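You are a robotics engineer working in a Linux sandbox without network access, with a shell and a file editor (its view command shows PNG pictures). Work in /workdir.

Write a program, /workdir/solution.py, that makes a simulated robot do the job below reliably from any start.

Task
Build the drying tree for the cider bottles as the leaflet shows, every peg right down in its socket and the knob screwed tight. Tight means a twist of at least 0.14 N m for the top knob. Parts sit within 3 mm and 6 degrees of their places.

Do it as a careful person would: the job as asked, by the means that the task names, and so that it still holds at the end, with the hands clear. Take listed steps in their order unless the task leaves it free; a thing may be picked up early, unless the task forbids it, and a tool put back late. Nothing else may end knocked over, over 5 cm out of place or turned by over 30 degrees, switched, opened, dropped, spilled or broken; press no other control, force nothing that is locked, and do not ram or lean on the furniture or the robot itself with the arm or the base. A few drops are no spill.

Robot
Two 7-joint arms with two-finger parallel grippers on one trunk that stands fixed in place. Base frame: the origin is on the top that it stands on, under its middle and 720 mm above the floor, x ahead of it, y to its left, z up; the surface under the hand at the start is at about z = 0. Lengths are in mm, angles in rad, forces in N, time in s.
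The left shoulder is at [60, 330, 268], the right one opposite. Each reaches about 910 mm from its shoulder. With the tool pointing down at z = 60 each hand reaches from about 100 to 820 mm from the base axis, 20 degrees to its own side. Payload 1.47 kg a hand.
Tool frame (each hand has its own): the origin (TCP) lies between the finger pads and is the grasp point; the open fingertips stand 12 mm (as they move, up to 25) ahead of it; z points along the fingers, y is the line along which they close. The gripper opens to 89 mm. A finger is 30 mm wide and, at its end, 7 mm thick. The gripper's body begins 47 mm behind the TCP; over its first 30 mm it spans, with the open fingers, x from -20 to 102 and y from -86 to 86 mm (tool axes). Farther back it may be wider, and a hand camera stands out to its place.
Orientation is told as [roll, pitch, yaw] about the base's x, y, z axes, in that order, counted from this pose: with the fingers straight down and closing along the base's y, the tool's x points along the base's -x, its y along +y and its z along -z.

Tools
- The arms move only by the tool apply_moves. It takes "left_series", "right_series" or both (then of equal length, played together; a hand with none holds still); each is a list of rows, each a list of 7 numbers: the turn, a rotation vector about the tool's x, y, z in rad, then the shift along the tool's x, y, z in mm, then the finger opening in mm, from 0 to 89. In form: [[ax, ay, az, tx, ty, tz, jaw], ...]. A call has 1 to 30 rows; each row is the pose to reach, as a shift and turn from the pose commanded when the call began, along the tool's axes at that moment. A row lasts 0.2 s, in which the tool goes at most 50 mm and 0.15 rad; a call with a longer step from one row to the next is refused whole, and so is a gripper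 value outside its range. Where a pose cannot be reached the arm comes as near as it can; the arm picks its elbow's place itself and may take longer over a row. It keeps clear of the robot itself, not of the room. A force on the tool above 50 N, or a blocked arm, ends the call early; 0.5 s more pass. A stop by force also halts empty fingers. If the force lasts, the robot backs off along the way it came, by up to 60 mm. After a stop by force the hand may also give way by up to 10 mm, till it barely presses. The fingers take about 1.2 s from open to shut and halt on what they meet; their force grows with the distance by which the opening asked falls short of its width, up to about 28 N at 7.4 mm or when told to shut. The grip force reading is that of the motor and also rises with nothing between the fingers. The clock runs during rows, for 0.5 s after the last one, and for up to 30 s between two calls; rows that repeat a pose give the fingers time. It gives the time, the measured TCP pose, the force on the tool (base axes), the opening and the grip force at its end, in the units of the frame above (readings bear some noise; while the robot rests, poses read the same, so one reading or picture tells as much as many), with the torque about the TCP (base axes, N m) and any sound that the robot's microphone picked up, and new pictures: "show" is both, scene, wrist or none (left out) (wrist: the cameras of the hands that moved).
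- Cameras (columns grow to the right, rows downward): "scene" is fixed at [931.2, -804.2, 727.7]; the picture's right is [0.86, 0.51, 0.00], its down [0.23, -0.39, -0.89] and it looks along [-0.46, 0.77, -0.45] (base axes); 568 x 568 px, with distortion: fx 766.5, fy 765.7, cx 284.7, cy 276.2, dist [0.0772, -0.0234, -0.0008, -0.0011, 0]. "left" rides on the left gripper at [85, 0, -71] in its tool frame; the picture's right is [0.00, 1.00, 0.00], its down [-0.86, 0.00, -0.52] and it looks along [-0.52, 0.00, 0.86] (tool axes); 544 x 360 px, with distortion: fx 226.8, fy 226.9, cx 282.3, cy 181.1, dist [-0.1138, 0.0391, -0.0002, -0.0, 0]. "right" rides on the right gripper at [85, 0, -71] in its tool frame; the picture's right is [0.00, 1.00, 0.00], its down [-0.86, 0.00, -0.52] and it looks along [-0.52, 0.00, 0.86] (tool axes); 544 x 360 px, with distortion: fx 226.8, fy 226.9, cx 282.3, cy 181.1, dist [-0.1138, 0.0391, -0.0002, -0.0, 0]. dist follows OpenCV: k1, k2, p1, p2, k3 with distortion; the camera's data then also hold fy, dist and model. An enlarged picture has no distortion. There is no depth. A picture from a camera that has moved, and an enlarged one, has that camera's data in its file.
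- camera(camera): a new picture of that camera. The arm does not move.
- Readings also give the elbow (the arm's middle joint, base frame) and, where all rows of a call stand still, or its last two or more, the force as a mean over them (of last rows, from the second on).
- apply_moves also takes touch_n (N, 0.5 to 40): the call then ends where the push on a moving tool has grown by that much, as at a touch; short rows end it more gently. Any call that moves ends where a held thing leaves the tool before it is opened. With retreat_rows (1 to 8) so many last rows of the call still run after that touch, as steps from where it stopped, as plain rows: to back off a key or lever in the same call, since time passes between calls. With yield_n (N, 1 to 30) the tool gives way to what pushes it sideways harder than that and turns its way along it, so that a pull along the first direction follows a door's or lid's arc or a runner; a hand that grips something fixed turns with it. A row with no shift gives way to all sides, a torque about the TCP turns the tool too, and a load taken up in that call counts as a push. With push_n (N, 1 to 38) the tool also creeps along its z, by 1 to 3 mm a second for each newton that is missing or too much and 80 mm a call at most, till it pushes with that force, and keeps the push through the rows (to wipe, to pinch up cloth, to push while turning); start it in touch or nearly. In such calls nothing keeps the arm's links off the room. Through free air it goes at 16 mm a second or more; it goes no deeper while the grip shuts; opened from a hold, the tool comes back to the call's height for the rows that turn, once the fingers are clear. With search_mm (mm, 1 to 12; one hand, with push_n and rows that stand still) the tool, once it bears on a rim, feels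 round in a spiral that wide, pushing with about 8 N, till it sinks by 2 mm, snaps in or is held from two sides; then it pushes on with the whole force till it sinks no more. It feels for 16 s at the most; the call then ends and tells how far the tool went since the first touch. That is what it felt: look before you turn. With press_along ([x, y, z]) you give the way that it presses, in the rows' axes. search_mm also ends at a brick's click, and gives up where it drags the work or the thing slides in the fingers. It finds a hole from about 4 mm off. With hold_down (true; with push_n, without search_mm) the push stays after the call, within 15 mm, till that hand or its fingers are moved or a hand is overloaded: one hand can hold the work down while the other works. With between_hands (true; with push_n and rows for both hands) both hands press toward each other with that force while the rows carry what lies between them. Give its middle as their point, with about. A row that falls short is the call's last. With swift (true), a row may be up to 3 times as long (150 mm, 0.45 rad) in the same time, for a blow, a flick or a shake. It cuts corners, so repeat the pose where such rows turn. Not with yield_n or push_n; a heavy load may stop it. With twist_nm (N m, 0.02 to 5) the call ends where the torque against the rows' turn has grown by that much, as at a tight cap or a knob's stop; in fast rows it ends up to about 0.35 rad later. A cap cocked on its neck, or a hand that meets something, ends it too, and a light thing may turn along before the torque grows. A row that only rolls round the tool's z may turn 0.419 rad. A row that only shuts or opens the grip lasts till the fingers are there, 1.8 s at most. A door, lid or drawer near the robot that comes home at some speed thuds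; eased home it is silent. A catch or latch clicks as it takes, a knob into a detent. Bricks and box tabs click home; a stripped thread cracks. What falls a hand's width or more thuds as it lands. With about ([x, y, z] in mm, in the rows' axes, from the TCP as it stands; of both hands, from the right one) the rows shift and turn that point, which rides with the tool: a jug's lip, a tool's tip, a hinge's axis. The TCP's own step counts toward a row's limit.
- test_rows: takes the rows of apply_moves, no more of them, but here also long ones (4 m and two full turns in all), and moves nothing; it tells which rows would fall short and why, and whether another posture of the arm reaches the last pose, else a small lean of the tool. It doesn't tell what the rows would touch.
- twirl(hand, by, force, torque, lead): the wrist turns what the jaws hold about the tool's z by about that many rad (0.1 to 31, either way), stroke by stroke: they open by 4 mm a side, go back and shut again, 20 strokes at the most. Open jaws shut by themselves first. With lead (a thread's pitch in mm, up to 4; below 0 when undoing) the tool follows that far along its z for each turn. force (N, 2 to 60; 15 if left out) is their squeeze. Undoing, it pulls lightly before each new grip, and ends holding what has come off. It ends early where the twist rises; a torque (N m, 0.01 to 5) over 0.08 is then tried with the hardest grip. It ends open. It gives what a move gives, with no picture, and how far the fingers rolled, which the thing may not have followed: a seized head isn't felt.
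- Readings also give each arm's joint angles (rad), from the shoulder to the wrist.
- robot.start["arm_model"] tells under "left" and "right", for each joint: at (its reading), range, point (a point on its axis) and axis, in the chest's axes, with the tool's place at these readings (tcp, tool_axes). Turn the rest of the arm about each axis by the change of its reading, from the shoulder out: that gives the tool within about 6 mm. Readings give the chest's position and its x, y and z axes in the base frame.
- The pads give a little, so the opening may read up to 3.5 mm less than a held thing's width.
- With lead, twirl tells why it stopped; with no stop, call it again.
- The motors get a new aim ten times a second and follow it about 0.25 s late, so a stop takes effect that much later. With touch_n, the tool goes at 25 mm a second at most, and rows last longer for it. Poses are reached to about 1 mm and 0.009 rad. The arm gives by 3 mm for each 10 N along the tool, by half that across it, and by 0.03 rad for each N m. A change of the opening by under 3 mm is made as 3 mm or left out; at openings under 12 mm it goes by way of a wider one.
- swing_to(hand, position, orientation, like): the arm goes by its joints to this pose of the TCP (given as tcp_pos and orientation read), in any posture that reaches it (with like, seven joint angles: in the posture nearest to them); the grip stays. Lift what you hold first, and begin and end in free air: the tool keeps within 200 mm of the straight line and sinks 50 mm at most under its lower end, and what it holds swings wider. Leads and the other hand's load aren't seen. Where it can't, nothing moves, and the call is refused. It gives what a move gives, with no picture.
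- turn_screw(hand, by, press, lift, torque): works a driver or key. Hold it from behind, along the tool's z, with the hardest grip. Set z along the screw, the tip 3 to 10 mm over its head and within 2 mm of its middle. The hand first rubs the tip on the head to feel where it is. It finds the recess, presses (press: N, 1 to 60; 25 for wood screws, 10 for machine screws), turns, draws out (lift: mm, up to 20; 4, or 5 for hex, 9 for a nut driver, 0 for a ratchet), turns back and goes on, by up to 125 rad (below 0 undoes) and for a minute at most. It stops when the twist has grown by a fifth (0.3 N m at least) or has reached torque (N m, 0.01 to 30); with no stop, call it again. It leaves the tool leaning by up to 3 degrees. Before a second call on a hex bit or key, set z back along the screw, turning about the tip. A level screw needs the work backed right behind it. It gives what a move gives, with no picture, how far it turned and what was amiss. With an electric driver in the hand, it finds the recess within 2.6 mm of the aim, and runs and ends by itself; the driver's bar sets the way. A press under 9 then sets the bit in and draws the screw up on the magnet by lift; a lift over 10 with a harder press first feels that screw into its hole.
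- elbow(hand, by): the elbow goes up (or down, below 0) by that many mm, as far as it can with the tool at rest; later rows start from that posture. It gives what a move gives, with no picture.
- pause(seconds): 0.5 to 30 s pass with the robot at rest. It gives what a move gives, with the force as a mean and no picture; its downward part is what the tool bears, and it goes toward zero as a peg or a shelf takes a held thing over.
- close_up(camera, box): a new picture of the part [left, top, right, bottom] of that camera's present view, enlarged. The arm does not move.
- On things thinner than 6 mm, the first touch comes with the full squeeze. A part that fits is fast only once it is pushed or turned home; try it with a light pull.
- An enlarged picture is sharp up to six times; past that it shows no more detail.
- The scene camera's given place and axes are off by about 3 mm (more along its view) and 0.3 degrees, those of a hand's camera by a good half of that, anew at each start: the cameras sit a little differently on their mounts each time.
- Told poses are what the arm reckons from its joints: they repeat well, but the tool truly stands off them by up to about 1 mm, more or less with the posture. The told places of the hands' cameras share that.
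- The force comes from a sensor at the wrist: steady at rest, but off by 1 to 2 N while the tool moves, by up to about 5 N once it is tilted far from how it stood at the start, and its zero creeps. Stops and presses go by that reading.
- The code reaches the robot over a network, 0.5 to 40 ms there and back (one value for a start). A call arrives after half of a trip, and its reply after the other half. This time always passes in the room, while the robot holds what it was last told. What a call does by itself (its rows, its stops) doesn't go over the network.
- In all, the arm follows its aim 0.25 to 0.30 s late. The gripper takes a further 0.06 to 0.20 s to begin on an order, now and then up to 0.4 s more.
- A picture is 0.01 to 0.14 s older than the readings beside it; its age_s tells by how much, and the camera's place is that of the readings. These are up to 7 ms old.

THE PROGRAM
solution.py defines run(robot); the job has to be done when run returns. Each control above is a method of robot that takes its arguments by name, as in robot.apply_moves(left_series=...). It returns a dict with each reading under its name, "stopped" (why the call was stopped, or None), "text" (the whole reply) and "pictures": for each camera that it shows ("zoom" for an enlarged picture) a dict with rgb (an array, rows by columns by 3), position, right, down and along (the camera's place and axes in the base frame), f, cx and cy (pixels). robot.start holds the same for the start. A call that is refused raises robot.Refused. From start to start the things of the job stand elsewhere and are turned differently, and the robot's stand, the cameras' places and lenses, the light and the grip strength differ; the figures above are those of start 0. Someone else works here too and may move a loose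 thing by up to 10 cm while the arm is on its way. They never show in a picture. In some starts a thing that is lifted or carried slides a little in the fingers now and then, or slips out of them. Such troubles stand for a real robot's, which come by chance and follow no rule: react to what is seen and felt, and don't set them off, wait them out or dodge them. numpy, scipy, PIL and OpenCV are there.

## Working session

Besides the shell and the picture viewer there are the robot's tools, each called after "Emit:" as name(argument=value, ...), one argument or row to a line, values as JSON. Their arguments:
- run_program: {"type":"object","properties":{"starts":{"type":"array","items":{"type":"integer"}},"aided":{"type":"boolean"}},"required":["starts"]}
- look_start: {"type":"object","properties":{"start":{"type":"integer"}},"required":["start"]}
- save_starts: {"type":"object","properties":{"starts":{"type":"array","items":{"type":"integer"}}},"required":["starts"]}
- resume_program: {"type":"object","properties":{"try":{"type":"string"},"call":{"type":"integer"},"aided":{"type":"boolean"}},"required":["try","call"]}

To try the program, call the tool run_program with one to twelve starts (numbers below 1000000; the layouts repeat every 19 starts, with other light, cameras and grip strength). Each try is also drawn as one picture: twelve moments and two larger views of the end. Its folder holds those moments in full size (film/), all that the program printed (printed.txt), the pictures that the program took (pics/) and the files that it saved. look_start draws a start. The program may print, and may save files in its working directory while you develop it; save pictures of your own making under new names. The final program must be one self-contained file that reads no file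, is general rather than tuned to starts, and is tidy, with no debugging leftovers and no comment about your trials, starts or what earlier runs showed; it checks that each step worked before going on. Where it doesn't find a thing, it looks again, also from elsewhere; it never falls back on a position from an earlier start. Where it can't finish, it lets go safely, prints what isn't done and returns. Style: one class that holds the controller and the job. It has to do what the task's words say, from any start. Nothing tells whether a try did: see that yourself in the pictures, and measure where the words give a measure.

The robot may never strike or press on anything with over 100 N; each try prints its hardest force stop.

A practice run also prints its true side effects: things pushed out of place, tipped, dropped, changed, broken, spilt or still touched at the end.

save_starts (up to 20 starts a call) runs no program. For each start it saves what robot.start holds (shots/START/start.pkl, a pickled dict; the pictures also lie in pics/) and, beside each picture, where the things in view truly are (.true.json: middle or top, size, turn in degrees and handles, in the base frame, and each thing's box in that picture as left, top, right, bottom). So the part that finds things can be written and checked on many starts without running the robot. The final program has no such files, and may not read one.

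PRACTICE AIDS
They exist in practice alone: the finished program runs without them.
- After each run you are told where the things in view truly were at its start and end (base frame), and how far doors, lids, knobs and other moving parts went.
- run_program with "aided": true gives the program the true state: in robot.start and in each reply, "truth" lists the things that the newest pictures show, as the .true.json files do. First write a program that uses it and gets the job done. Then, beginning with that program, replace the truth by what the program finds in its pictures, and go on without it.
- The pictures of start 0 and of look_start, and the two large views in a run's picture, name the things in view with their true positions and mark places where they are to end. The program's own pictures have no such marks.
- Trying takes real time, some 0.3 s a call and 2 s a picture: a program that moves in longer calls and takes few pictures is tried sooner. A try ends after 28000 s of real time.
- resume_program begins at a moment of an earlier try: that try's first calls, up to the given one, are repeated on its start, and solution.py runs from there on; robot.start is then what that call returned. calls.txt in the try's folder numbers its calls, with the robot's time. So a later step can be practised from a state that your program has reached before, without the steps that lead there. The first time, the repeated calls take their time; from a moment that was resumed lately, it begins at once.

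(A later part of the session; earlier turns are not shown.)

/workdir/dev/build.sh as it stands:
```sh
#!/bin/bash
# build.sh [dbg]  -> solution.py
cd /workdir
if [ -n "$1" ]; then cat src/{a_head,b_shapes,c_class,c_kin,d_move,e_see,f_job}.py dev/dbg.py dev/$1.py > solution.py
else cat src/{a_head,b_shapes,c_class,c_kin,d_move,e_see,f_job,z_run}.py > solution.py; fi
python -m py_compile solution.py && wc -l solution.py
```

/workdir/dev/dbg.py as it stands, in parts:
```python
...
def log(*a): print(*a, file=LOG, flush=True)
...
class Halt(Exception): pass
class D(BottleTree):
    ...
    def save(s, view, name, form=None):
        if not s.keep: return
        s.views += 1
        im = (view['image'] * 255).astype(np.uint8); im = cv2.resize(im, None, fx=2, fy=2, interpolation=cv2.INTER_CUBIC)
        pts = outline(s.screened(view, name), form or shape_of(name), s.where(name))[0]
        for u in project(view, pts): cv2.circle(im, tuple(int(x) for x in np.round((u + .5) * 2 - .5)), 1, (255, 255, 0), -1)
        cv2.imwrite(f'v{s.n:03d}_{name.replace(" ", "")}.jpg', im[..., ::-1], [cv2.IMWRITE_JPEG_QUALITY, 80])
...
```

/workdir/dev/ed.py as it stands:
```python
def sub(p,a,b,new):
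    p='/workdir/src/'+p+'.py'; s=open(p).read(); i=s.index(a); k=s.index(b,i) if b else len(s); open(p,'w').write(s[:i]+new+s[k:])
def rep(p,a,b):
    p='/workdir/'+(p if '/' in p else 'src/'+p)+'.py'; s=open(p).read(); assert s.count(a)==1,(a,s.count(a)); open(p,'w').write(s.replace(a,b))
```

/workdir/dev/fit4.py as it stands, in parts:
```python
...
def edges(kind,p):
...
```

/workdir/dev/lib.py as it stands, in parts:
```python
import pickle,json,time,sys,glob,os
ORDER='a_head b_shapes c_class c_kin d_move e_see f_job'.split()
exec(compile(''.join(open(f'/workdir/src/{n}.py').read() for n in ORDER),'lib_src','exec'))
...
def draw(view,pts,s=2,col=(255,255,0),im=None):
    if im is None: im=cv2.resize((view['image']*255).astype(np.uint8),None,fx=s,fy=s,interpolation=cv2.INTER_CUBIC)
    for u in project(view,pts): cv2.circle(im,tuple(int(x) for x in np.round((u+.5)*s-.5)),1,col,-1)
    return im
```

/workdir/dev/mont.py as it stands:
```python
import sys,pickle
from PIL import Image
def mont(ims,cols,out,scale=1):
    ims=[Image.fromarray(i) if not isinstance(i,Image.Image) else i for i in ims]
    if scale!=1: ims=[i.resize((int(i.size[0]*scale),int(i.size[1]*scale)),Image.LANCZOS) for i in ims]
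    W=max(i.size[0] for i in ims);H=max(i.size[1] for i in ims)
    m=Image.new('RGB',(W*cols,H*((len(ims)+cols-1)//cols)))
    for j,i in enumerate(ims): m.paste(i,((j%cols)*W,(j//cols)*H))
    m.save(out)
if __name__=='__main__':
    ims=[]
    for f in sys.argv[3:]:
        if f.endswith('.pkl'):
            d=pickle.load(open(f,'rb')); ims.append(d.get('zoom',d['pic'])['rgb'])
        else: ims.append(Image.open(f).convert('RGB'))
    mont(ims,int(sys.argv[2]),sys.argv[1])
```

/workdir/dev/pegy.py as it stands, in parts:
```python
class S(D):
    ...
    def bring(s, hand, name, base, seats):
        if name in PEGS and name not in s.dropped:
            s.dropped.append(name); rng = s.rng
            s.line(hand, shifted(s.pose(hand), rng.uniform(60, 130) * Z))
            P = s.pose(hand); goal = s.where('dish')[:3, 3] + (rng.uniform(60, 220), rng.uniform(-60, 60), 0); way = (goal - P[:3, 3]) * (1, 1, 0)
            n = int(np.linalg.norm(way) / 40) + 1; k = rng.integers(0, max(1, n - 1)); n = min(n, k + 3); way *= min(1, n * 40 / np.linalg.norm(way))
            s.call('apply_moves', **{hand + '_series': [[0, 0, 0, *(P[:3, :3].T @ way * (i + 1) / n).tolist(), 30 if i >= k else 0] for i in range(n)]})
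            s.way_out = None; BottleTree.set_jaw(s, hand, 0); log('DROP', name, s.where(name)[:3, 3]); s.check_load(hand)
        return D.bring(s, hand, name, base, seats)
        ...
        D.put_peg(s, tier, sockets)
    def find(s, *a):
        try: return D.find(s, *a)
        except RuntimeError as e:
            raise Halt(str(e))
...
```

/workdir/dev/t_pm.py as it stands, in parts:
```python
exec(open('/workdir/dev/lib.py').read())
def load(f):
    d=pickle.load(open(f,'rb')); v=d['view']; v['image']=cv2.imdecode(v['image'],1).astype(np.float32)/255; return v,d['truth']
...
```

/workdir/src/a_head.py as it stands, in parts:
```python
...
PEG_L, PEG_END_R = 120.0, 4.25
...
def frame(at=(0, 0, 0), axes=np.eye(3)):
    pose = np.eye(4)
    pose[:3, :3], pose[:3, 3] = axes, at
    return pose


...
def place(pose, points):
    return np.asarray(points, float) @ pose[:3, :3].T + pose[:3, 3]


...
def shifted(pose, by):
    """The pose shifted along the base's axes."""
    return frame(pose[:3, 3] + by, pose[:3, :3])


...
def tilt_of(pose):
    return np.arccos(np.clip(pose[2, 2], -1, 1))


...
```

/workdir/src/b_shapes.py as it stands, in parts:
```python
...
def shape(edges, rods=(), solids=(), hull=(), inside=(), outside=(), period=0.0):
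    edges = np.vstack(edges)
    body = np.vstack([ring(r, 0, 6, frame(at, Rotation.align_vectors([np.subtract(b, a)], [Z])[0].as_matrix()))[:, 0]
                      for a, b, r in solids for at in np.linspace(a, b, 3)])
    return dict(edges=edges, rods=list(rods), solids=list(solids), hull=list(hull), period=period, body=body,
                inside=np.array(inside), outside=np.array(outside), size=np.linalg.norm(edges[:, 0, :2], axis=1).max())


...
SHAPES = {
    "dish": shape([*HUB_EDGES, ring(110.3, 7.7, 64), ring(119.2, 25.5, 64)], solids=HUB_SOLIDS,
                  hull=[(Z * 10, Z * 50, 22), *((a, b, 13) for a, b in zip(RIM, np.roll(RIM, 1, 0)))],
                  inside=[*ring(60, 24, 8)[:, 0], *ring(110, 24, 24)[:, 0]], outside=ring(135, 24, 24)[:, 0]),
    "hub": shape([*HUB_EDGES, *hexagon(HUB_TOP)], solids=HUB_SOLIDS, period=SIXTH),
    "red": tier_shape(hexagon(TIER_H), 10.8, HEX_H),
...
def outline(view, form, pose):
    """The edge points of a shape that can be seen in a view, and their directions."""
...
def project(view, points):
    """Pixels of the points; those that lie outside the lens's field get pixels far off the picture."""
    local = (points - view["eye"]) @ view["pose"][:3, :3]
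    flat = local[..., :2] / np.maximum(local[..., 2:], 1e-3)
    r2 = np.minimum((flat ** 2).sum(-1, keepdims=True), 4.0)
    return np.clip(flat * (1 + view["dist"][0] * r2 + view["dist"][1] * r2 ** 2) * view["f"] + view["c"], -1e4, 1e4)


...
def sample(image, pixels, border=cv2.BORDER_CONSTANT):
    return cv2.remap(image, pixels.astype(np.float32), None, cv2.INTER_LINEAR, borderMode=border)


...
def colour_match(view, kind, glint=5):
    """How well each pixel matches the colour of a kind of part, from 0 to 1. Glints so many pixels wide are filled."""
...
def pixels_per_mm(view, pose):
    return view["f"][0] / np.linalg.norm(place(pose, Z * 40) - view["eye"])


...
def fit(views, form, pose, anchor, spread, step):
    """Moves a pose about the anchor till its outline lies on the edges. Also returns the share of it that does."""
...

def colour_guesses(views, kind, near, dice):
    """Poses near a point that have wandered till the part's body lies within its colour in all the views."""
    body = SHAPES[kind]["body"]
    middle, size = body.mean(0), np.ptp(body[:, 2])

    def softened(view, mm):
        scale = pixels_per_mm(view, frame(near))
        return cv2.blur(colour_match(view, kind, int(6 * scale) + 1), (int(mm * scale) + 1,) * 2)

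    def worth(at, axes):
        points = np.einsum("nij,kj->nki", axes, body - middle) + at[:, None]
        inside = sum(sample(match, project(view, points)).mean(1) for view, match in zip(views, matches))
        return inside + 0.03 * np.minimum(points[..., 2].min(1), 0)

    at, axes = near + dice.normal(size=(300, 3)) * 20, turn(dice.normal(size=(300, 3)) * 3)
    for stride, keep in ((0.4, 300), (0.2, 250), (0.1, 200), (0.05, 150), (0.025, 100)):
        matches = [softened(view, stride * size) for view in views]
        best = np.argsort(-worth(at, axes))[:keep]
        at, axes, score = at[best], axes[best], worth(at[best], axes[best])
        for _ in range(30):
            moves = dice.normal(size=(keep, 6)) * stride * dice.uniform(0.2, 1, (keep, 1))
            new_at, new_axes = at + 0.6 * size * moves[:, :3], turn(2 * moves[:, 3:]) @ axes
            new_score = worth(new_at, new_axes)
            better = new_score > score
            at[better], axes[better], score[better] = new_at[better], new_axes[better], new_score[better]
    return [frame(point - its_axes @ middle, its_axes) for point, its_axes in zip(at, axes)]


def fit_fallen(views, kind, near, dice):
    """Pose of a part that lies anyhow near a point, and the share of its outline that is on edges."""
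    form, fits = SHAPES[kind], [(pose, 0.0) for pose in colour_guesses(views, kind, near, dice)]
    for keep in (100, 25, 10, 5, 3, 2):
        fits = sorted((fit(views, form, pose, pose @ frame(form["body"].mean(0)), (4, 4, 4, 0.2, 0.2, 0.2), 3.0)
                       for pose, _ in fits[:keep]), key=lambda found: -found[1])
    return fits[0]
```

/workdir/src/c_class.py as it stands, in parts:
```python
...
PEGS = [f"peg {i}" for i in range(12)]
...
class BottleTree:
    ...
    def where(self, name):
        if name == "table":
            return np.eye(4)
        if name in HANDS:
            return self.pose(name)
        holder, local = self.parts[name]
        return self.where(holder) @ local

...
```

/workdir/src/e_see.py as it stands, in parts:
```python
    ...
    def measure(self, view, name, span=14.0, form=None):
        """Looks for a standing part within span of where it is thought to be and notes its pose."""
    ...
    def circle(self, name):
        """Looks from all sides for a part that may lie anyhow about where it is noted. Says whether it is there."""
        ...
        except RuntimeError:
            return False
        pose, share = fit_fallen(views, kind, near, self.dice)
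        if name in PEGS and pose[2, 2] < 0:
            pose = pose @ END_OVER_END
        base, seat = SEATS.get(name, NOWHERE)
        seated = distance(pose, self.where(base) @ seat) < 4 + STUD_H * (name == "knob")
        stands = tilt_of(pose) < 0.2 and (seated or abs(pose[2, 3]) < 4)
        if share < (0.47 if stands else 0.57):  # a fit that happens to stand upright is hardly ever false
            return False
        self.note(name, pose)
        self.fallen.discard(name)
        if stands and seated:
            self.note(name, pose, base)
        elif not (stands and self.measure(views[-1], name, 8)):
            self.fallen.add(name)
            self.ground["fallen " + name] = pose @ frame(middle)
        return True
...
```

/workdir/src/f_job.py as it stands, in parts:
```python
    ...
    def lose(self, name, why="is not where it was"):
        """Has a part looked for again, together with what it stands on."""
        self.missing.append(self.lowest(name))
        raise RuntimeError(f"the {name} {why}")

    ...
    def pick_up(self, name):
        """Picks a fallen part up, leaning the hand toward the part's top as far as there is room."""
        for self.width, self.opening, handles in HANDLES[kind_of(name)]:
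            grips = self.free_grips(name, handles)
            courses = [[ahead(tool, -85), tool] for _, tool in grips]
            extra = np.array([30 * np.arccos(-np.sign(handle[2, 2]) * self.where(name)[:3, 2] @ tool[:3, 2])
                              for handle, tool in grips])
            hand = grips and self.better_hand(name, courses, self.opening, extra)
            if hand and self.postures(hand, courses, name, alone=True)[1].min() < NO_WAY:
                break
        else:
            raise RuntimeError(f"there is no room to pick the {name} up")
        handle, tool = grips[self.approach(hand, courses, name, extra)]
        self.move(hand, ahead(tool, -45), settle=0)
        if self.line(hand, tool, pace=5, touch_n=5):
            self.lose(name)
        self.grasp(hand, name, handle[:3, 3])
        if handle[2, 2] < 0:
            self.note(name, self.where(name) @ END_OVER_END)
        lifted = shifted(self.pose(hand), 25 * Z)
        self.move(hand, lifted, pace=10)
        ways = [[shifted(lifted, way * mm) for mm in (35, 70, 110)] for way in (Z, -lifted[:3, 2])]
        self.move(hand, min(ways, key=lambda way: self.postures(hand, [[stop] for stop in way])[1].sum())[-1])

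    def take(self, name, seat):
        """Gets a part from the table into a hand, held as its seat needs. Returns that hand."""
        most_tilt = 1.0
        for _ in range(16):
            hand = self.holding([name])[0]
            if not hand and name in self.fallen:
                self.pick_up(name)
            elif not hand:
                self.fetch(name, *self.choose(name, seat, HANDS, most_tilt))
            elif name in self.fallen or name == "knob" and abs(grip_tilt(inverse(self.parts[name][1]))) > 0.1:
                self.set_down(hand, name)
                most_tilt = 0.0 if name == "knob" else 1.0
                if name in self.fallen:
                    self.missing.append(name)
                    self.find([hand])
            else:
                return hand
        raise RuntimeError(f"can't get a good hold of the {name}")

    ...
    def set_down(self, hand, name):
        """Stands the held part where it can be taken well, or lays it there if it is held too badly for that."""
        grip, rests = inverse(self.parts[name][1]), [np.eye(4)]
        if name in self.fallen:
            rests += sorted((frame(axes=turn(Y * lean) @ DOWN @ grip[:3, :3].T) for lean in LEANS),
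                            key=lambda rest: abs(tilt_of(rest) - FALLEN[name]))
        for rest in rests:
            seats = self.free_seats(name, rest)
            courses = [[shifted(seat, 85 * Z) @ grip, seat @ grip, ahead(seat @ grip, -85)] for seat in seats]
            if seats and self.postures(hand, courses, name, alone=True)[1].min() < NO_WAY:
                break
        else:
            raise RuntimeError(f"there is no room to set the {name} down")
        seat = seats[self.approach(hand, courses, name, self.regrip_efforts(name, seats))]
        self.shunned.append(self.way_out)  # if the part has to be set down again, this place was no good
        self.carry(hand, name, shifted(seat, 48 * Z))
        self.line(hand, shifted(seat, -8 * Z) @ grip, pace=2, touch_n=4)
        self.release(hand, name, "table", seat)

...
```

```bash
cd /workdir && python dev/mont.py tmp/m.png 1 runs/046_start5/fall07_peg.jpg runs/046_start5/fall08_peg.jpg runs/046_start11/fall08_peg.jpg runs/046_start3/fall01_peg.jpg && python -c "
from PIL import Image; i=Image.open('/workdir/tmp/m.png'); i.resize((int(i.size[0]*.75),int(i.size[1]*.75))).save('/workdir/tmp/m.png')"; grep -E "^(  )?(31[6-9]|32[0-9]|33[0-3]) " runs/046_start11/log.txt | cut -c1-200; grep -E "DROP|circle|fit_fallen|FAIL|pick_up|set_down|release|densest" runs/046_start5/log.txt | grep -v "t=.* circle" | sed -n 49,58p | cut -c1-150
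```

```text
316 t=534.5 pick_up peg 4
  317 544.6 apply r  [76.0, -45.3, 390.5] [-0.002, -0.004, -1.572] F [0.0, 0.1, -1.1] w 32.0 0.1 
  318 545.9 swing r  [76.5, -45.5, 430.7] [-0.002, -0.004, -1.572] F [-0.2, -0.1, -1.0] w 32.0 0.1  [ 1.45 -0.57  0.04  1.97  0.02  1.75 -0.08]
  319 549.5 swing r  [422.6, -45.5, 190.4] [-0.003, 1.049, 0.398] F [-0.5, 0.4, -1.0] w 32.0 0.0  [ 0.27  1.15  0.79  0.73 -0.23  2.4  -2.58]
  320 550.5 swing r  [422.4, -46.2, 70.1] [-0.007, 1.051, 0.398] F [-0.1, 0.1, -1.5] w 32.0 0.1  [ 0.25  1.28  0.75  0.86 -0.31  2.18 -2.64]
  321 551.5 apply r  [389.7, -57.9, 50.8] [-0.005, 1.047, 0.398] F [-0.5, -0.1, -1.4] w 32.0 0.1 
  322 554.3 apply r {'touch_n': 5} [354.4, -74.7, 27.7] [0.017, 1.052, 0.416] F [-0.3, 0.1, -1.2] w 32.0 0.0 
  323 555.8 apply r  [354.4, -74.7, 27.6] [0.017, 1.054, 0.417] F [-0.2, 0.1, -1.1] w 12.1 27.9 
  324 557.2 apply r  [354.0, -75.0, 52.0] [0.017, 1.053, 0.417] F [-0.4, 0.1, -1.4] w 12.1 27.6 
  325 558.8 apply r  [354.5, -74.3, 163.0] [0.016, 1.054, 0.417] F [-0.4, 0.2, -1.4] w 12.1 27.7 
325 t=558.8 set_down right peg 4
  326 565.8 swing r  [354.1, -32.6, 318.4] [-0.002, -0.513, -2.508] F [-0.3, 0.1, -1.2] w 12.1 27.9  [0.74 0.24 0.01 1.46 0.06 1.94 0.13]
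  327 566.9 swing r  [356.3, -29.3, 213.9] [-0.007, -0.52, -2.501] F [-0.4, 0.5, 29.4] w 12.1 27.5  [0.73 0.29 0.02 1.7  0.06 1.67 0.11]
  328 568.0 apply r  [355.8, -30.0, 188.7] [-0.005, -0.523, -2.503] F [-0.4, 0.1, 0.3] w 12.1 28.0 ['stops so far: 1, the hardest at 50 N', 'stopped in row 3 (right hand): the force on the tool passed
328 FAIL in set_down: the right hand did not get through (stopped in row 3 (right hand): the force on the tool passed its limit at 50 N (the readings are from after the stop); the commanded pose is no
328 FAIL in take: the right hand did not get through (stopped in row 3 (right hand): the force on the tool passed its limit at 50 N (the readings are from after the stop); the commanded pose is now th
328 FAIL in put_peg: the right hand did not get through (stopped in row 3 (right hand): the force on the tool passed its limit at 50 N (the readings are from after the stop); the commanded pose is now
328 t=568.0 back_out
  329 568.9 apply r  [353.1, -33.8, 198.8] [0.0, -0.517, -2.507] F [-0.2, 0.1, -1.3] w 12.1 27.6 ['stops so far: 1, the hardest at 50 N'] [0.73 0.28 0.03 1.76 0.05 1.62 0.11]
329 t=568.9 put_peg red
329 t=568.9 take peg 4
329 t=568.9 set_down right peg 4
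  330 572.6 swing r  [357.7, -43.3, 198.2] [0.001, -0.515, -3.028] F [-0.2, 0.3, -1.2] w 12.1 27.8 ['stops so far: 1, the hardest at 50 N'] [ 0.66  0.2  -0.04  1.87  0.25  1.53  0.44]
  331 573.7 apply r  [361.9, -40.8, 178.0] [-0.007, -0.52, -3.024] F [0.1, -1.0, 30.1] w 12.1 27.5 ['stops so far: 1, the hardest at 50 N'] [ 0.65  0.24 -0.04  1.89  0.26  1.48  0.42]
  332 574.8 apply r  [353.2, -46.8, 145.8] [0.003, -0.517, -3.04] F [-0.2, 0.5, -1.5] w 0.0 22.4 ['heard: thud', 'stops so far: 1, the hardest at 50 N', 'stopped in row 2 (right hand): the held thing 
  333 575.9 pause r {'seconds': 0.6} [353.3, -46.8, 146.3] [0.004, -0.513, -3.039] F [-0.3, 0.2, -1.1] w 0.0 22.1 ['stops so far: 1, the hardest at 50 N'] [ 0.66  0.24 -0.03  1.98  0.26  1.39  0.41]
333 SLIP the peg 4 slipped out of the right hand  0.05, 0.02]
333 FAIL in set_down: the peg 4 slipped out of the right hand
333 FAIL in take: the peg 4 slipped out of the right hand
333 FAIL in put_peg: the peg 4 slipped out of the right hand
333 t=575.9 back_out
  circle True [526.49 117.88   0.11] err [-1.6  -3.98 -3.99] yaw  tilt 88.2/90 {'peg 2'}
311 t=560.8 pick_up peg 2
318 t=581.4 set_down left peg 2
323 t=599.3 release left peg 2 table
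  densest peg [262.49 -87.24  -0.1 ] [272.49 -87.24  87.  ]
  fit_fallen 9 peg [272.49 -87.24  87.  ] share 0.62 [271.79 -83.83 119.37] tilt 173
  circle True [264.42 -96.04   0.22] err [-3.89 -5.93 -0.21] yaw  tilt 6.8/180 {'peg 2'}
342 t=625.2 pick_up peg 2
349 t=649.0 set_down right peg 2
352 t=660.2 release right peg 2 table
```

View /workdir/tmp/m.png

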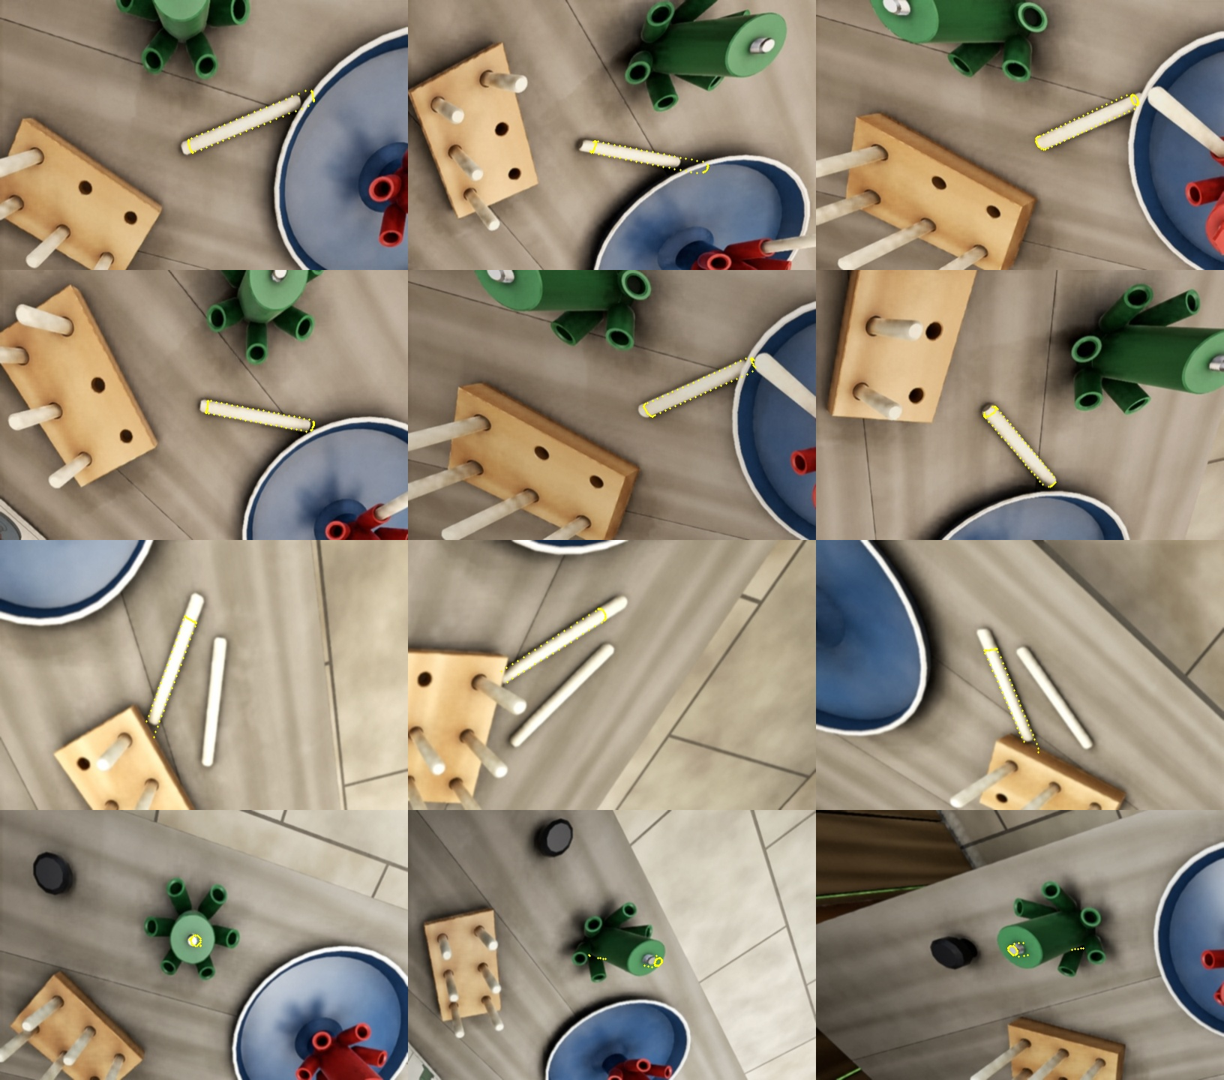

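```bash
cd /workdir && python - <<'EOF'
exec(open('dev/ed.py').read())
rep('b_shapes','for a, b, r in solids for at in np.linspace(a, b, 3)])','for a, b, r in solids for at in np.linspace(a, b, 3 if r > 6 else 9)])')
sub('b_shapes','def fit_fallen',None,'''def fit_fallen(views, kind, near, dice):
    """Pose of a part that lies anyhow near a point, and the share of its outline that is on edges.

    Grain and shadows have edges like a peg's, so a peg's share counts only as far as it has its colour.
    """
    form, fits = SHAPES[kind], [(pose, 0.0) for pose in colour_guesses(views, kind, near, dice)]
    matches = [close_match(view, kind, near) for view in views]

    def fitted(guess):
        pose, share = fit(views, form, guess, guess @ frame(form["body"].mean(0)), (4, 4, 4, 0.2, 0.2, 0.2), 3.0)
        core = place(pose, [np.linspace(Z * 2, Z * (PEG_L - 2), 40)])
        coloured = np.mean([sample(match, project(view, core)) for view, match in zip(views, matches)])
        return pose, share * (coloured if kind == "peg" else 1)

    for keep in (100, 25, 10, 5, 3, 2):
        fits = sorted((fitted(pose) for pose, _ in fits[:keep]), key=lambda found: -found[1])
    return fits[0]
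''')
rep('b_shapes','''        scale = pixels_per_mm(view, frame(near))
        return cv2.blur(colour_match(view, kind, int(6 * scale) + 1), (int(mm * scale) + 1,) * 2)
''','''        return cv2.blur(close_match(view, kind, near), (int(mm * pixels_per_mm(view, frame(near))) + 1,) * 2)
''')
rep('b_shapes','''def colour_guesses''','''def close_match(view, kind, near):
    return colour_match(view, kind, int(6 * pixels_per_mm(view, frame(near))) + 1)


def colour_guesses''')
EOF
cat > dev/t_pf.py <<'EOF'
exec(open('/workdir/dev/lib.py').read()); import re
ims=[]
for run in sys.argv[2:]:
    L=open(f'runs/{run}/log.txt').read()
    for f in sorted(glob.glob(f'runs/{run}/fall*_peg.pkl'))[:14]:
        d=pickle.load(open(f,'rb')); V=[dict(v,image=cv2.imdecode(v['image'],1).astype(np.float32)/255) for v in d['views']]
        m=re.search(rf'fit_fallen {int(f[-10:-8])} .*\n(?:.*measure.*\n)?  circle (\w+) \[([^\]]*)\] err \[([^\]]*)\].*/(\d+)',L)
        old=place(d['pose'],Z*60); true=(old if m[1]=='True' else np.array(m[2].split(),float)+Z*60)-np.array(m[3].split(),float)
        t0=time.time(); p,s=fit_fallen(V,'peg',d['near'],np.random.default_rng(0))
        print(run,f[-10:-8],'old %.2f %5.1f'%(d['share'],np.linalg.norm(old-true)),'new %.2f %5.1f'%(s,np.linalg.norm(place(p,Z*60)-true)),'tilt %.0f/%s z %.0f'%(np.degrees(tilt_of(p)),m[4],true[2]),'%.0fs'%(time.time()-t0),flush=True)
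        if sys.argv[1]==run[-2:]+f[-10:-8]: mont([draw(v,outline(v,SHAPES['peg'],p)[0],1) for v in V]+[np.repeat((close_match(v,'peg',d['near'])*255).astype(np.uint8)[...,None],3,2) for v in V],3,'tmp/m.png',0.8)
EOF
export OMP_NUM_THREADS=1; (python dev/t_pf.py t507 046_start5 046_start3 > tmp/a.txt 2>&1 & python dev/t_pf.py x 046_start11 > tmp/b.txt 2>&1; wait); cat tmp/a.txt tmp/b.txt
```

```text
046_start5 01 old 0.76   1.9 new 0.74   2.2 tilt 90/90 z 6 11s
046_start5 02 old 0.63   6.6 new 0.30  14.0 tilt 172/0 z 60 8s
046_start5 03 old 0.86   0.4 new 0.86   0.3 tilt 90/90 z 6 9s
046_start5 04 old 0.51   5.9 new 0.32  10.2 tilt 0/180 z 60 10s
046_start5 05 old 0.92   0.6 new 0.73   0.6 tilt 91/90 z 6 10s
046_start5 06 old 0.56  11.6 new 0.18  21.2 tilt 6/180 z 60 9s
046_start5 07 old 0.69  22.9 new 0.75   6.1 tilt 89/90 z 6 10s
046_start5 08 old 0.68   5.9 new 0.74   2.2 tilt 89/90 z 6 9s
046_start5 09 old 0.62   7.1 new 0.35   5.1 tilt 175/180 z 60 9s
046_start5 10 old 0.85   1.6 new 0.85   1.6 tilt 91/90 z 6 8s
046_start5 11 old 0.58   7.1 new 0.27   6.9 tilt 173/0 z 60 8s
046_start5 12 old 0.43 186.9 new 0.21 231.5 tilt 25/0 z 66 9s
046_start5 13 old 0.37 388.1 new 0.18 391.5 tilt 160/0 z 66 9s
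046_start5 14 old 0.42 263.2 new 0.27 272.4 tilt 29/0 z 66 9s
046_start3 01 old 0.58 173.0 new 0.21 176.6 tilt 4/0 z 66 9s
046_start11 01 old 0.73   1.8 new 0.63   1.9 tilt 90/90 z 6 8s
046_start11 02 old 0.40  58.6 new 0.19  13.6 tilt 173/180 z 60 9s
046_start11 03 old 0.32 396.0 new 0.16 390.3 tilt 35/0 z 66 8s
046_start11 04 old 0.34 413.0 new 0.19 396.4 tilt 167/0 z 66 8s
046_start11 05 old 0.53 100.1 new 0.14 126.0 tilt 140/180 z 60 9s
046_start11 06 old 0.42 281.9 new 0.19 290.8 tilt 28/0 z 66 10s
046_start11 07 old 0.60  22.9 new 0.20  72.0 tilt 9/0 z 66 13s
046_start11 08 old 0.73  16.5 new 0.83   1.7 tilt 90/90 z 6 9s
046_start11 09 old 0.79   1.8 new 0.86   1.6 tilt 90/90 z 6 8s
046_start11 10 old 0.62  10.8 new 0.73   1.4 tilt 91/90 z 6 9s
046_start11 11 old 0.82   0.7 new 0.86   1.1 tilt 91/90 z 6 8s
046_start11 12 old 0.79   1.3 new 0.76   1.3 tilt 90/90 z 6 8s
046_start11 13 old 0.77   1.4 new 0.77   1.4 tilt 90/90 z 6 9s
046_start11 14 old 0.54  62.7 new 0.23   5.0 tilt 175/0 z 60 8s
```

```bash
cd /workdir && python - <<'EOF'
exec(open('dev/ed.py').read())
rep('e_see','''        if share < (0.47 if stands else 0.57):  # a fit that happens to stand upright is hardly ever false
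''','''        if share < (0.47 if stands or name in PEGS else 0.57):  # such fits are hardly ever false
''')
rep('f_job','''                if name in self.fallen:
                    self.missing.append(name)
''','''                if name in PEGS and tilt_of(self.where(name)) < 0.1:
                    self.fallen.remove(name)  # a standing peg shows better from close by, as it is fetched
                elif name in self.fallen:
                    self.missing.append(name)
''')
rep('f_job','''            raise RuntimeError(f"there is no room to pick the {name} up")
''','''            self.lose(name, "can't be picked up where it seems to lie")
''')
rep('f_job','shifted(seat, -8 * Z) @ grip, pace=2, touch_n=4','shifted(seat, -12 * Z) @ grip, pace=2, touch_n=4')
rep('dev/pegy','rng.uniform(60, 220), rng.uniform(-60, 60)','rng.uniform(-20, 110), rng.uniform(-80, 80)')
rep('dev/pegy','''        try: return D.find(s, *a)
''','''        s.circles = 0
        try: return D.find(s, *a)
''')
rep('dev/pegy','''    def find(s''','''    def circle(s, name):
        s.circles += 1
        if s.circles > 4: raise Halt('4 circles')
        return D.circle(s, name)
    def find(s''')
EOF
dev/build.sh pegy
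```

```text
1836 solution.py
```

Emit:
run_program(
  starts=[24,30,22,36],
  aided=true,
)

```text
start 24: the program ran to its end; ended at 529 s after 314 calls; force stops 0; side effects: none; picture: runs/047_start24/film.png
truly, at the start (base frame, mm): drip dish middle [416.0, 66.0, 35.0], turned -126.0 degrees; red tier middle [329.0, -200.0, 68.0], turned 38.0 degrees; green tier middle [639.0, 185.0, 63.0], turned 175.0 degrees; bottle peg middle [158.0, -134.0, 66.0], turned 57.0 degrees; bottle peg middle [186.0, -90.0, 66.0], turned 57.0 degrees; bottle peg middle [215.0, -47.0, 66.0], turned 57.0 degrees; bottle peg middle [114.0, -105.0, 66.0], turned 57.0 degrees; bottle peg middle [143.0, -62.0, 66.0], turned 57.0 degrees; bottle peg middle [171.0, -18.0, 66.0], turned 57.0 degrees; bottle peg middle [520.0, 319.0, 66.0], turned 26.0 degrees; bottle peg middle [567.0, 341.0, 66.0], turned 26.0 degrees; bottle peg middle [614.0, 364.0, 66.0], turned 26.0 degrees; bottle peg middle [497.0, 365.0, 66.0], turned 26.0 degrees; bottle peg middle [544.0, 388.0, 66.0], turned 26.0 degrees; bottle peg middle [591.0, 411.0, 66.0], turned 26.0 degrees; top knob middle [767.0, 287.0, 18.0], turned -37.0 degrees
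truly, at the end (base frame, mm): drip dish middle [416.0, 66.0, 35.0], turned -126.0 degrees; red tier middle [416.0, 66.0, 118.0], turned 55.0 degrees; green tier middle [639.0, 185.0, 63.0], turned 175.0 degrees; bottle peg middle [157.0, -134.0, 66.0], turned 57.0 degrees; bottle peg middle [379.0, 13.0, 121.0], turned -52.0 degrees; bottle peg middle [215.0, -47.0, 66.0], turned 57.0 degrees; bottle peg middle [114.0, -105.0, 66.0], turned 57.0 degrees; bottle peg middle [143.0, -62.0, 66.0], turned 57.0 degrees; bottle peg middle [171.0, -18.0, 66.0], turned 57.0 degrees; bottle peg middle [479.0, 60.0, 121.0], turned -65.0 degrees; bottle peg middle [457.0, 107.0, 53.0], turned 2.0 degrees; bottle peg middle [613.0, 364.0, 66.0], turned 26.0 degrees; bottle peg middle [497.0, 365.0, 66.0], turned 26.0 degrees; bottle peg middle [544.0, 388.0, 66.0], turned 26.0 degrees; bottle peg middle [591.0, 411.0, 66.0], turned 26.0 degrees; top knob middle [767.0, 287.0, 18.0], turned -37.0 degrees
Setback: the peg 0 slipped out of the left hand
Setback: the peg 8 slipped out of the right hand
Setback: the peg 2 slipped out of the left hand
HALT 4 circles
calls 314 t 529.0 cpu 118

start 30: the program ran to its end; ended at 441 s after 259 calls; force stops 0; side effects: none; picture: runs/047_start30/film.png
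truly, at the start (base frame, mm): drip dish middle [394.0, 135.0, 35.0], turned 39.0 degrees; red tier middle [297.0, -168.0, 68.0], turned 93.0 degrees; green tier middle [637.0, 200.0, 63.0], turned -145.0 degrees; bottle peg middle [177.0, -120.0, 66.0], turned 57.0 degrees; bottle peg middle [205.0, -76.0, 66.0], turned 57.0 degrees; bottle peg middle [233.0, -32.0, 66.0], turned 57.0 degrees; bottle peg middle [133.0, -92.0, 66.0], turned 57.0 degrees; bottle peg middle [162.0, -48.0, 66.0], turned 57.0 degrees; bottle peg middle [190.0, -4.0, 66.0], turned 57.0 degrees; bottle peg middle [491.0, 359.0, 66.0], turned 25.0 degrees; bottle peg middle [538.0, 381.0, 66.0], turned 25.0 degrees; bottle peg middle [585.0, 403.0, 66.0], turned 25.0 degrees; bottle peg middle [469.0, 406.0, 66.0], turned 25.0 degrees; bottle peg middle [516.0, 428.0, 66.0], turned 25.0 degrees; bottle peg middle [563.0, 450.0, 66.0], turned 25.0 degrees; top knob middle [715.0, 343.0, 18.0], turned 41.0 degrees
truly, at the end (base frame, mm): drip dish middle [394.0, 135.0, 35.0], turned 39.0 degrees; red tier middle [394.0, 136.0, 118.0], turned 99.0 degrees; green tier middle [637.0, 200.0, 63.0], turned -145.0 degrees; bottle peg middle [177.0, -120.0, 66.0], turned 57.0 degrees; bottle peg middle [205.0, -76.0, 66.0], turned 57.0 degrees; bottle peg middle [233.0, -32.0, 66.0], turned 57.0 degrees; bottle peg middle [403.0, 73.0, 121.0], turned -137.0 degrees; bottle peg middle [162.0, -48.0, 66.0], turned 57.0 degrees; bottle peg middle [190.0, -4.0, 66.0], turned 57.0 degrees; bottle peg middle [491.0, 359.0, 66.0], turned 25.0 degrees; bottle peg middle [538.0, 381.0, 66.0], turned 25.0 degrees; bottle peg middle [585.0, 403.0, 66.0], turned 25.0 degrees; bottle peg middle [469.0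, 406.0, 66.0], turned 25.0 degrees; bottle peg middle [462.0, 161.0, 14.0], turned 6.0 degrees; bottle peg middle [563.0, 450.0, 66.0], turned 25.0 degrees; top knob middle [715.0, 343.0, 18.0], turned 41.0 degrees
Setback: the peg 7 slipped out of the left hand
Setback: the peg 3 slipped out of the left hand
Setback: the peg 3 can't be picked up where it seems to lie
Setback: the peg 3 can't be picked up where it seems to lie
Setback: the peg 3 can't be picked up where it seems to lie
Setback: the peg 3 can't be picked up where it seems to lie
Setback: the peg 3 can't be picked up where it seems to lie
Setback: the peg 3 can't be picked up where it seems to lie
Not done: the red tier's pegs, the green tier, the knob, the green tier's pegs, centring the tiers, any peg beside a shoulder, parking the hands
calls 259 t 440.7 cpu 112

start 22: the program ran to its end; ended at 557 s after 338 calls; force stops 0; side effects: none; picture: runs/047_start22/film.png
truly, at the start (base frame, mm): drip dish middle [428.0, 40.0, 35.0], turned 134.0 degrees; red tier middle [188.0, -134.0, 68.0], turned 1.0 degrees; green tier middle [638.0, 126.0, 63.0], turned -71.0 degrees; bottle peg middle [127.0, 4.0, 66.0], turned 43.0 degrees; bottle peg middle [166.0, 40.0, 66.0], turned 43.0 degrees; bottle peg middle [204.0, 75.0, 66.0], turned 43.0 degrees; bottle peg middle [92.0, 43.0, 66.0], turned 43.0 degrees; bottle peg middle [130.0, 78.0, 66.0], turned 43.0 degrees; bottle peg middle [169.0, 113.0, 66.0], turned 43.0 degrees; bottle peg middle [552.0, 291.0, 66.0], turned 12.0 degrees; bottle peg middle [603.0, 302.0, 66.0], turned 12.0 degrees; bottle peg middle [654.0, 313.0, 66.0], turned 12.0 degrees; bottle peg middle [541.0, 342.0, 66.0], turned 12.0 degrees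; bottle peg middle [592.0, 353.0, 66.0], turned 12.0 degrees; bottle peg middle [643.0, 364.0, 66.0], turned 12.0 degrees; top knob middle [760.0, 229.0, 18.0], turned 32.0 degrees
truly, at the end (base frame, mm): drip dish middle [428.0, 40.0, 35.0], turned 134.0 degrees; red tier middle [428.0, 40.0, 118.0], turned 74.0 degrees; green tier middle [638.0, 126.0, 63.0], turned -71.0 degrees; bottle peg middle [127.0, 4.0, 66.0], turned 43.0 degrees; bottle peg middle [165.0, 40.0, 66.0], turned 43.0 degrees; bottle peg middle [204.0, 75.0, 66.0], turned 43.0 degrees; bottle peg middle [410.0, -23.0, 121.0], turned -76.0 degrees; bottle peg middle [490.0, 55.0, 121.0], turned -86.0 degrees; bottle peg middle [169.0, 113.0, 66.0], turned 43.0 degrees; bottle peg middle [552.0, 291.0, 66.0], turned 12.0 degrees; bottle peg middle [603.0, 302.0, 66.0], turned 12.0 degrees; bottle peg middle [654.0, 313.0, 66.0], turned 12.0 degrees; bottle peg middle [446.0, 102.0, 121.0], turned 125.0 degrees; bottle peg middle [592.0, 353.0, 66.0], turned 12.0 degrees; bottle peg middle [643.0, 364.0, 66.0], turned 12.0 degrees; top knob middle [760.0, 229.0, 18.0], turned 32.0 degrees
Setback: the peg 7 slipped out of the right hand
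Setback: the peg 9 slipped out of the right hand
Setback: the peg 1 slipped out of the left hand
HALT pegs in
calls 338 t 557.1 cpu 107

start 36: the program ran to its end; ended at 486 s after 273 calls; force stops 0; side effects: none; picture: runs/047_start36/film.png
truly, at the start (base frame, mm): drip dish middle [376.0, 44.0, 35.0], turned 124.0 degrees; red tier middle [277.0, -251.0, 68.0], turned -43.0 degrees; green tier middle [684.0, 135.0, 63.0], turned -117.0 degrees; bottle peg middle [141.0, -193.0, 66.0], turned 30.0 degrees; bottle peg middle [186.0, -166.0, 66.0], turned 30.0 degrees; bottle peg middle [231.0, -140.0, 66.0], turned 30.0 degrees; bottle peg middle [115.0, -148.0, 66.0], turned 30.0 degrees; bottle peg middle [160.0, -121.0, 66.0], turned 30.0 degrees; bottle peg middle [205.0, -95.0, 66.0], turned 30.0 degrees; bottle peg middle [548.0, 240.0, 66.0], turned 58.0 degrees; bottle peg middle [575.0, 284.0, 66.0], turned 58.0 degrees; bottle peg middle [602.0, 328.0, 66.0], turned 58.0 degrees; bottle peg middle [503.0, 267.0, 66.0], turned 58.0 degrees; bottle peg middle [531.0, 311.0, 66.0], turned 58.0 degrees; bottle peg middle [558.0, 355.0, 66.0], turned 58.0 degrees; top knob middle [718.0, 266.0, 18.0], turned 53.0 degrees
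truly, at the end (base frame, mm): drip dish middle [376.0, 44.0, 35.0], turned 124.0 degrees; red tier middle [376.0, 44.0, 118.0], turned 3.0 degrees; green tier middle [684.0, 135.0, 63.0], turned -117.0 degrees; bottle peg middle [440.0, 47.0, 121.0], turned -149.0 degrees; bottle peg middle [347.0, -14.0, 121.0], turned -169.0 degrees; bottle peg middle [231.0, -140.0, 66.0], turned 30.0 degrees; bottle peg middle [115.0, -148.0, 66.0], turned 30.0 degrees; bottle peg middle [160.0, -121.0, 66.0], turned 30.0 degrees; bottle peg middle [205.0, -95.0, 66.0], turned 30.0 degrees; bottle peg middle [548.0, 240.0, 66.0], turned 58.0 degrees; bottle peg middle [575.0, 284.0, 66.0], turned 58.0 degrees; bottle peg middle [406.0, 102.0, 121.0], turned -161.0 degrees; bottle peg middle [503.0, 267.0, 66.0], turned 58.0 degrees; bottle peg middle [531.0, 311.0, 66.0], turned 58.0 degrees; bottle peg middle [558.0, 355.0, 66.0], turned 58.0 degrees; top knob middle [718.0, 266.0, 18.0], turned 53.0 degrees
Setback: the peg 6 slipped out of the left hand
Setback: the peg 8 slipped out of the left hand
Setback: the peg 4 slipped out of the left hand
HALT pegs in
calls 273 t 485.9 cpu 90
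```

```bash
cd /workdir && dev/build.sh && wc -l solution.py && awk 'length>120{print FILENAME": "FNR}' solution.py | head; ls; ls runs 2>/dev/null | tail -3; python -m pyflakes solution.py 2>/dev/null | head
```

```text
1705 solution.py
1705 solution.py
__pycache__
dev
old
pics
runs
shots
solution.py
src
start0
tmp
047_start24
047_start30
047_start36
```

```bash
cd /workdir && cat dev/build.sh dev/sk.sh; wc -l src/*.py
```

```text
#!/bin/bash
# build.sh [dbg]  -> solution.py
cd /workdir
if [ -n "$1" ]; then cat src/{a_head,b_shapes,c_class,c_kin,d_move,e_see,f_job}.py dev/dbg.py dev/$1.py > solution.py
else cat src/{a_head,b_shapes,c_class,c_kin,d_move,e_see,f_job,z_run}.py > solution.py; fi
python -m py_compile solution.py && wc -l solution.py
#!/bin/bash
# skeleton of a log: sk.sh RUN [from] [to]
grep -v -E '^  [0-9]+ [0-9.]+ (apply|swing)|^  travel' /workdir/runs/$1/log.txt | cut -c1-${4:-190} | sed -n "${2:-1},${3:-400}p"
  151 src/a_head.py
  395 src/b_shapes.py
  148 src/c_class.py
  149 src/c_kin.py
  121 src/d_move.py
  277 src/e_see.py
  460 src/f_job.py
    4 src/z_run.py
 1705 total
```

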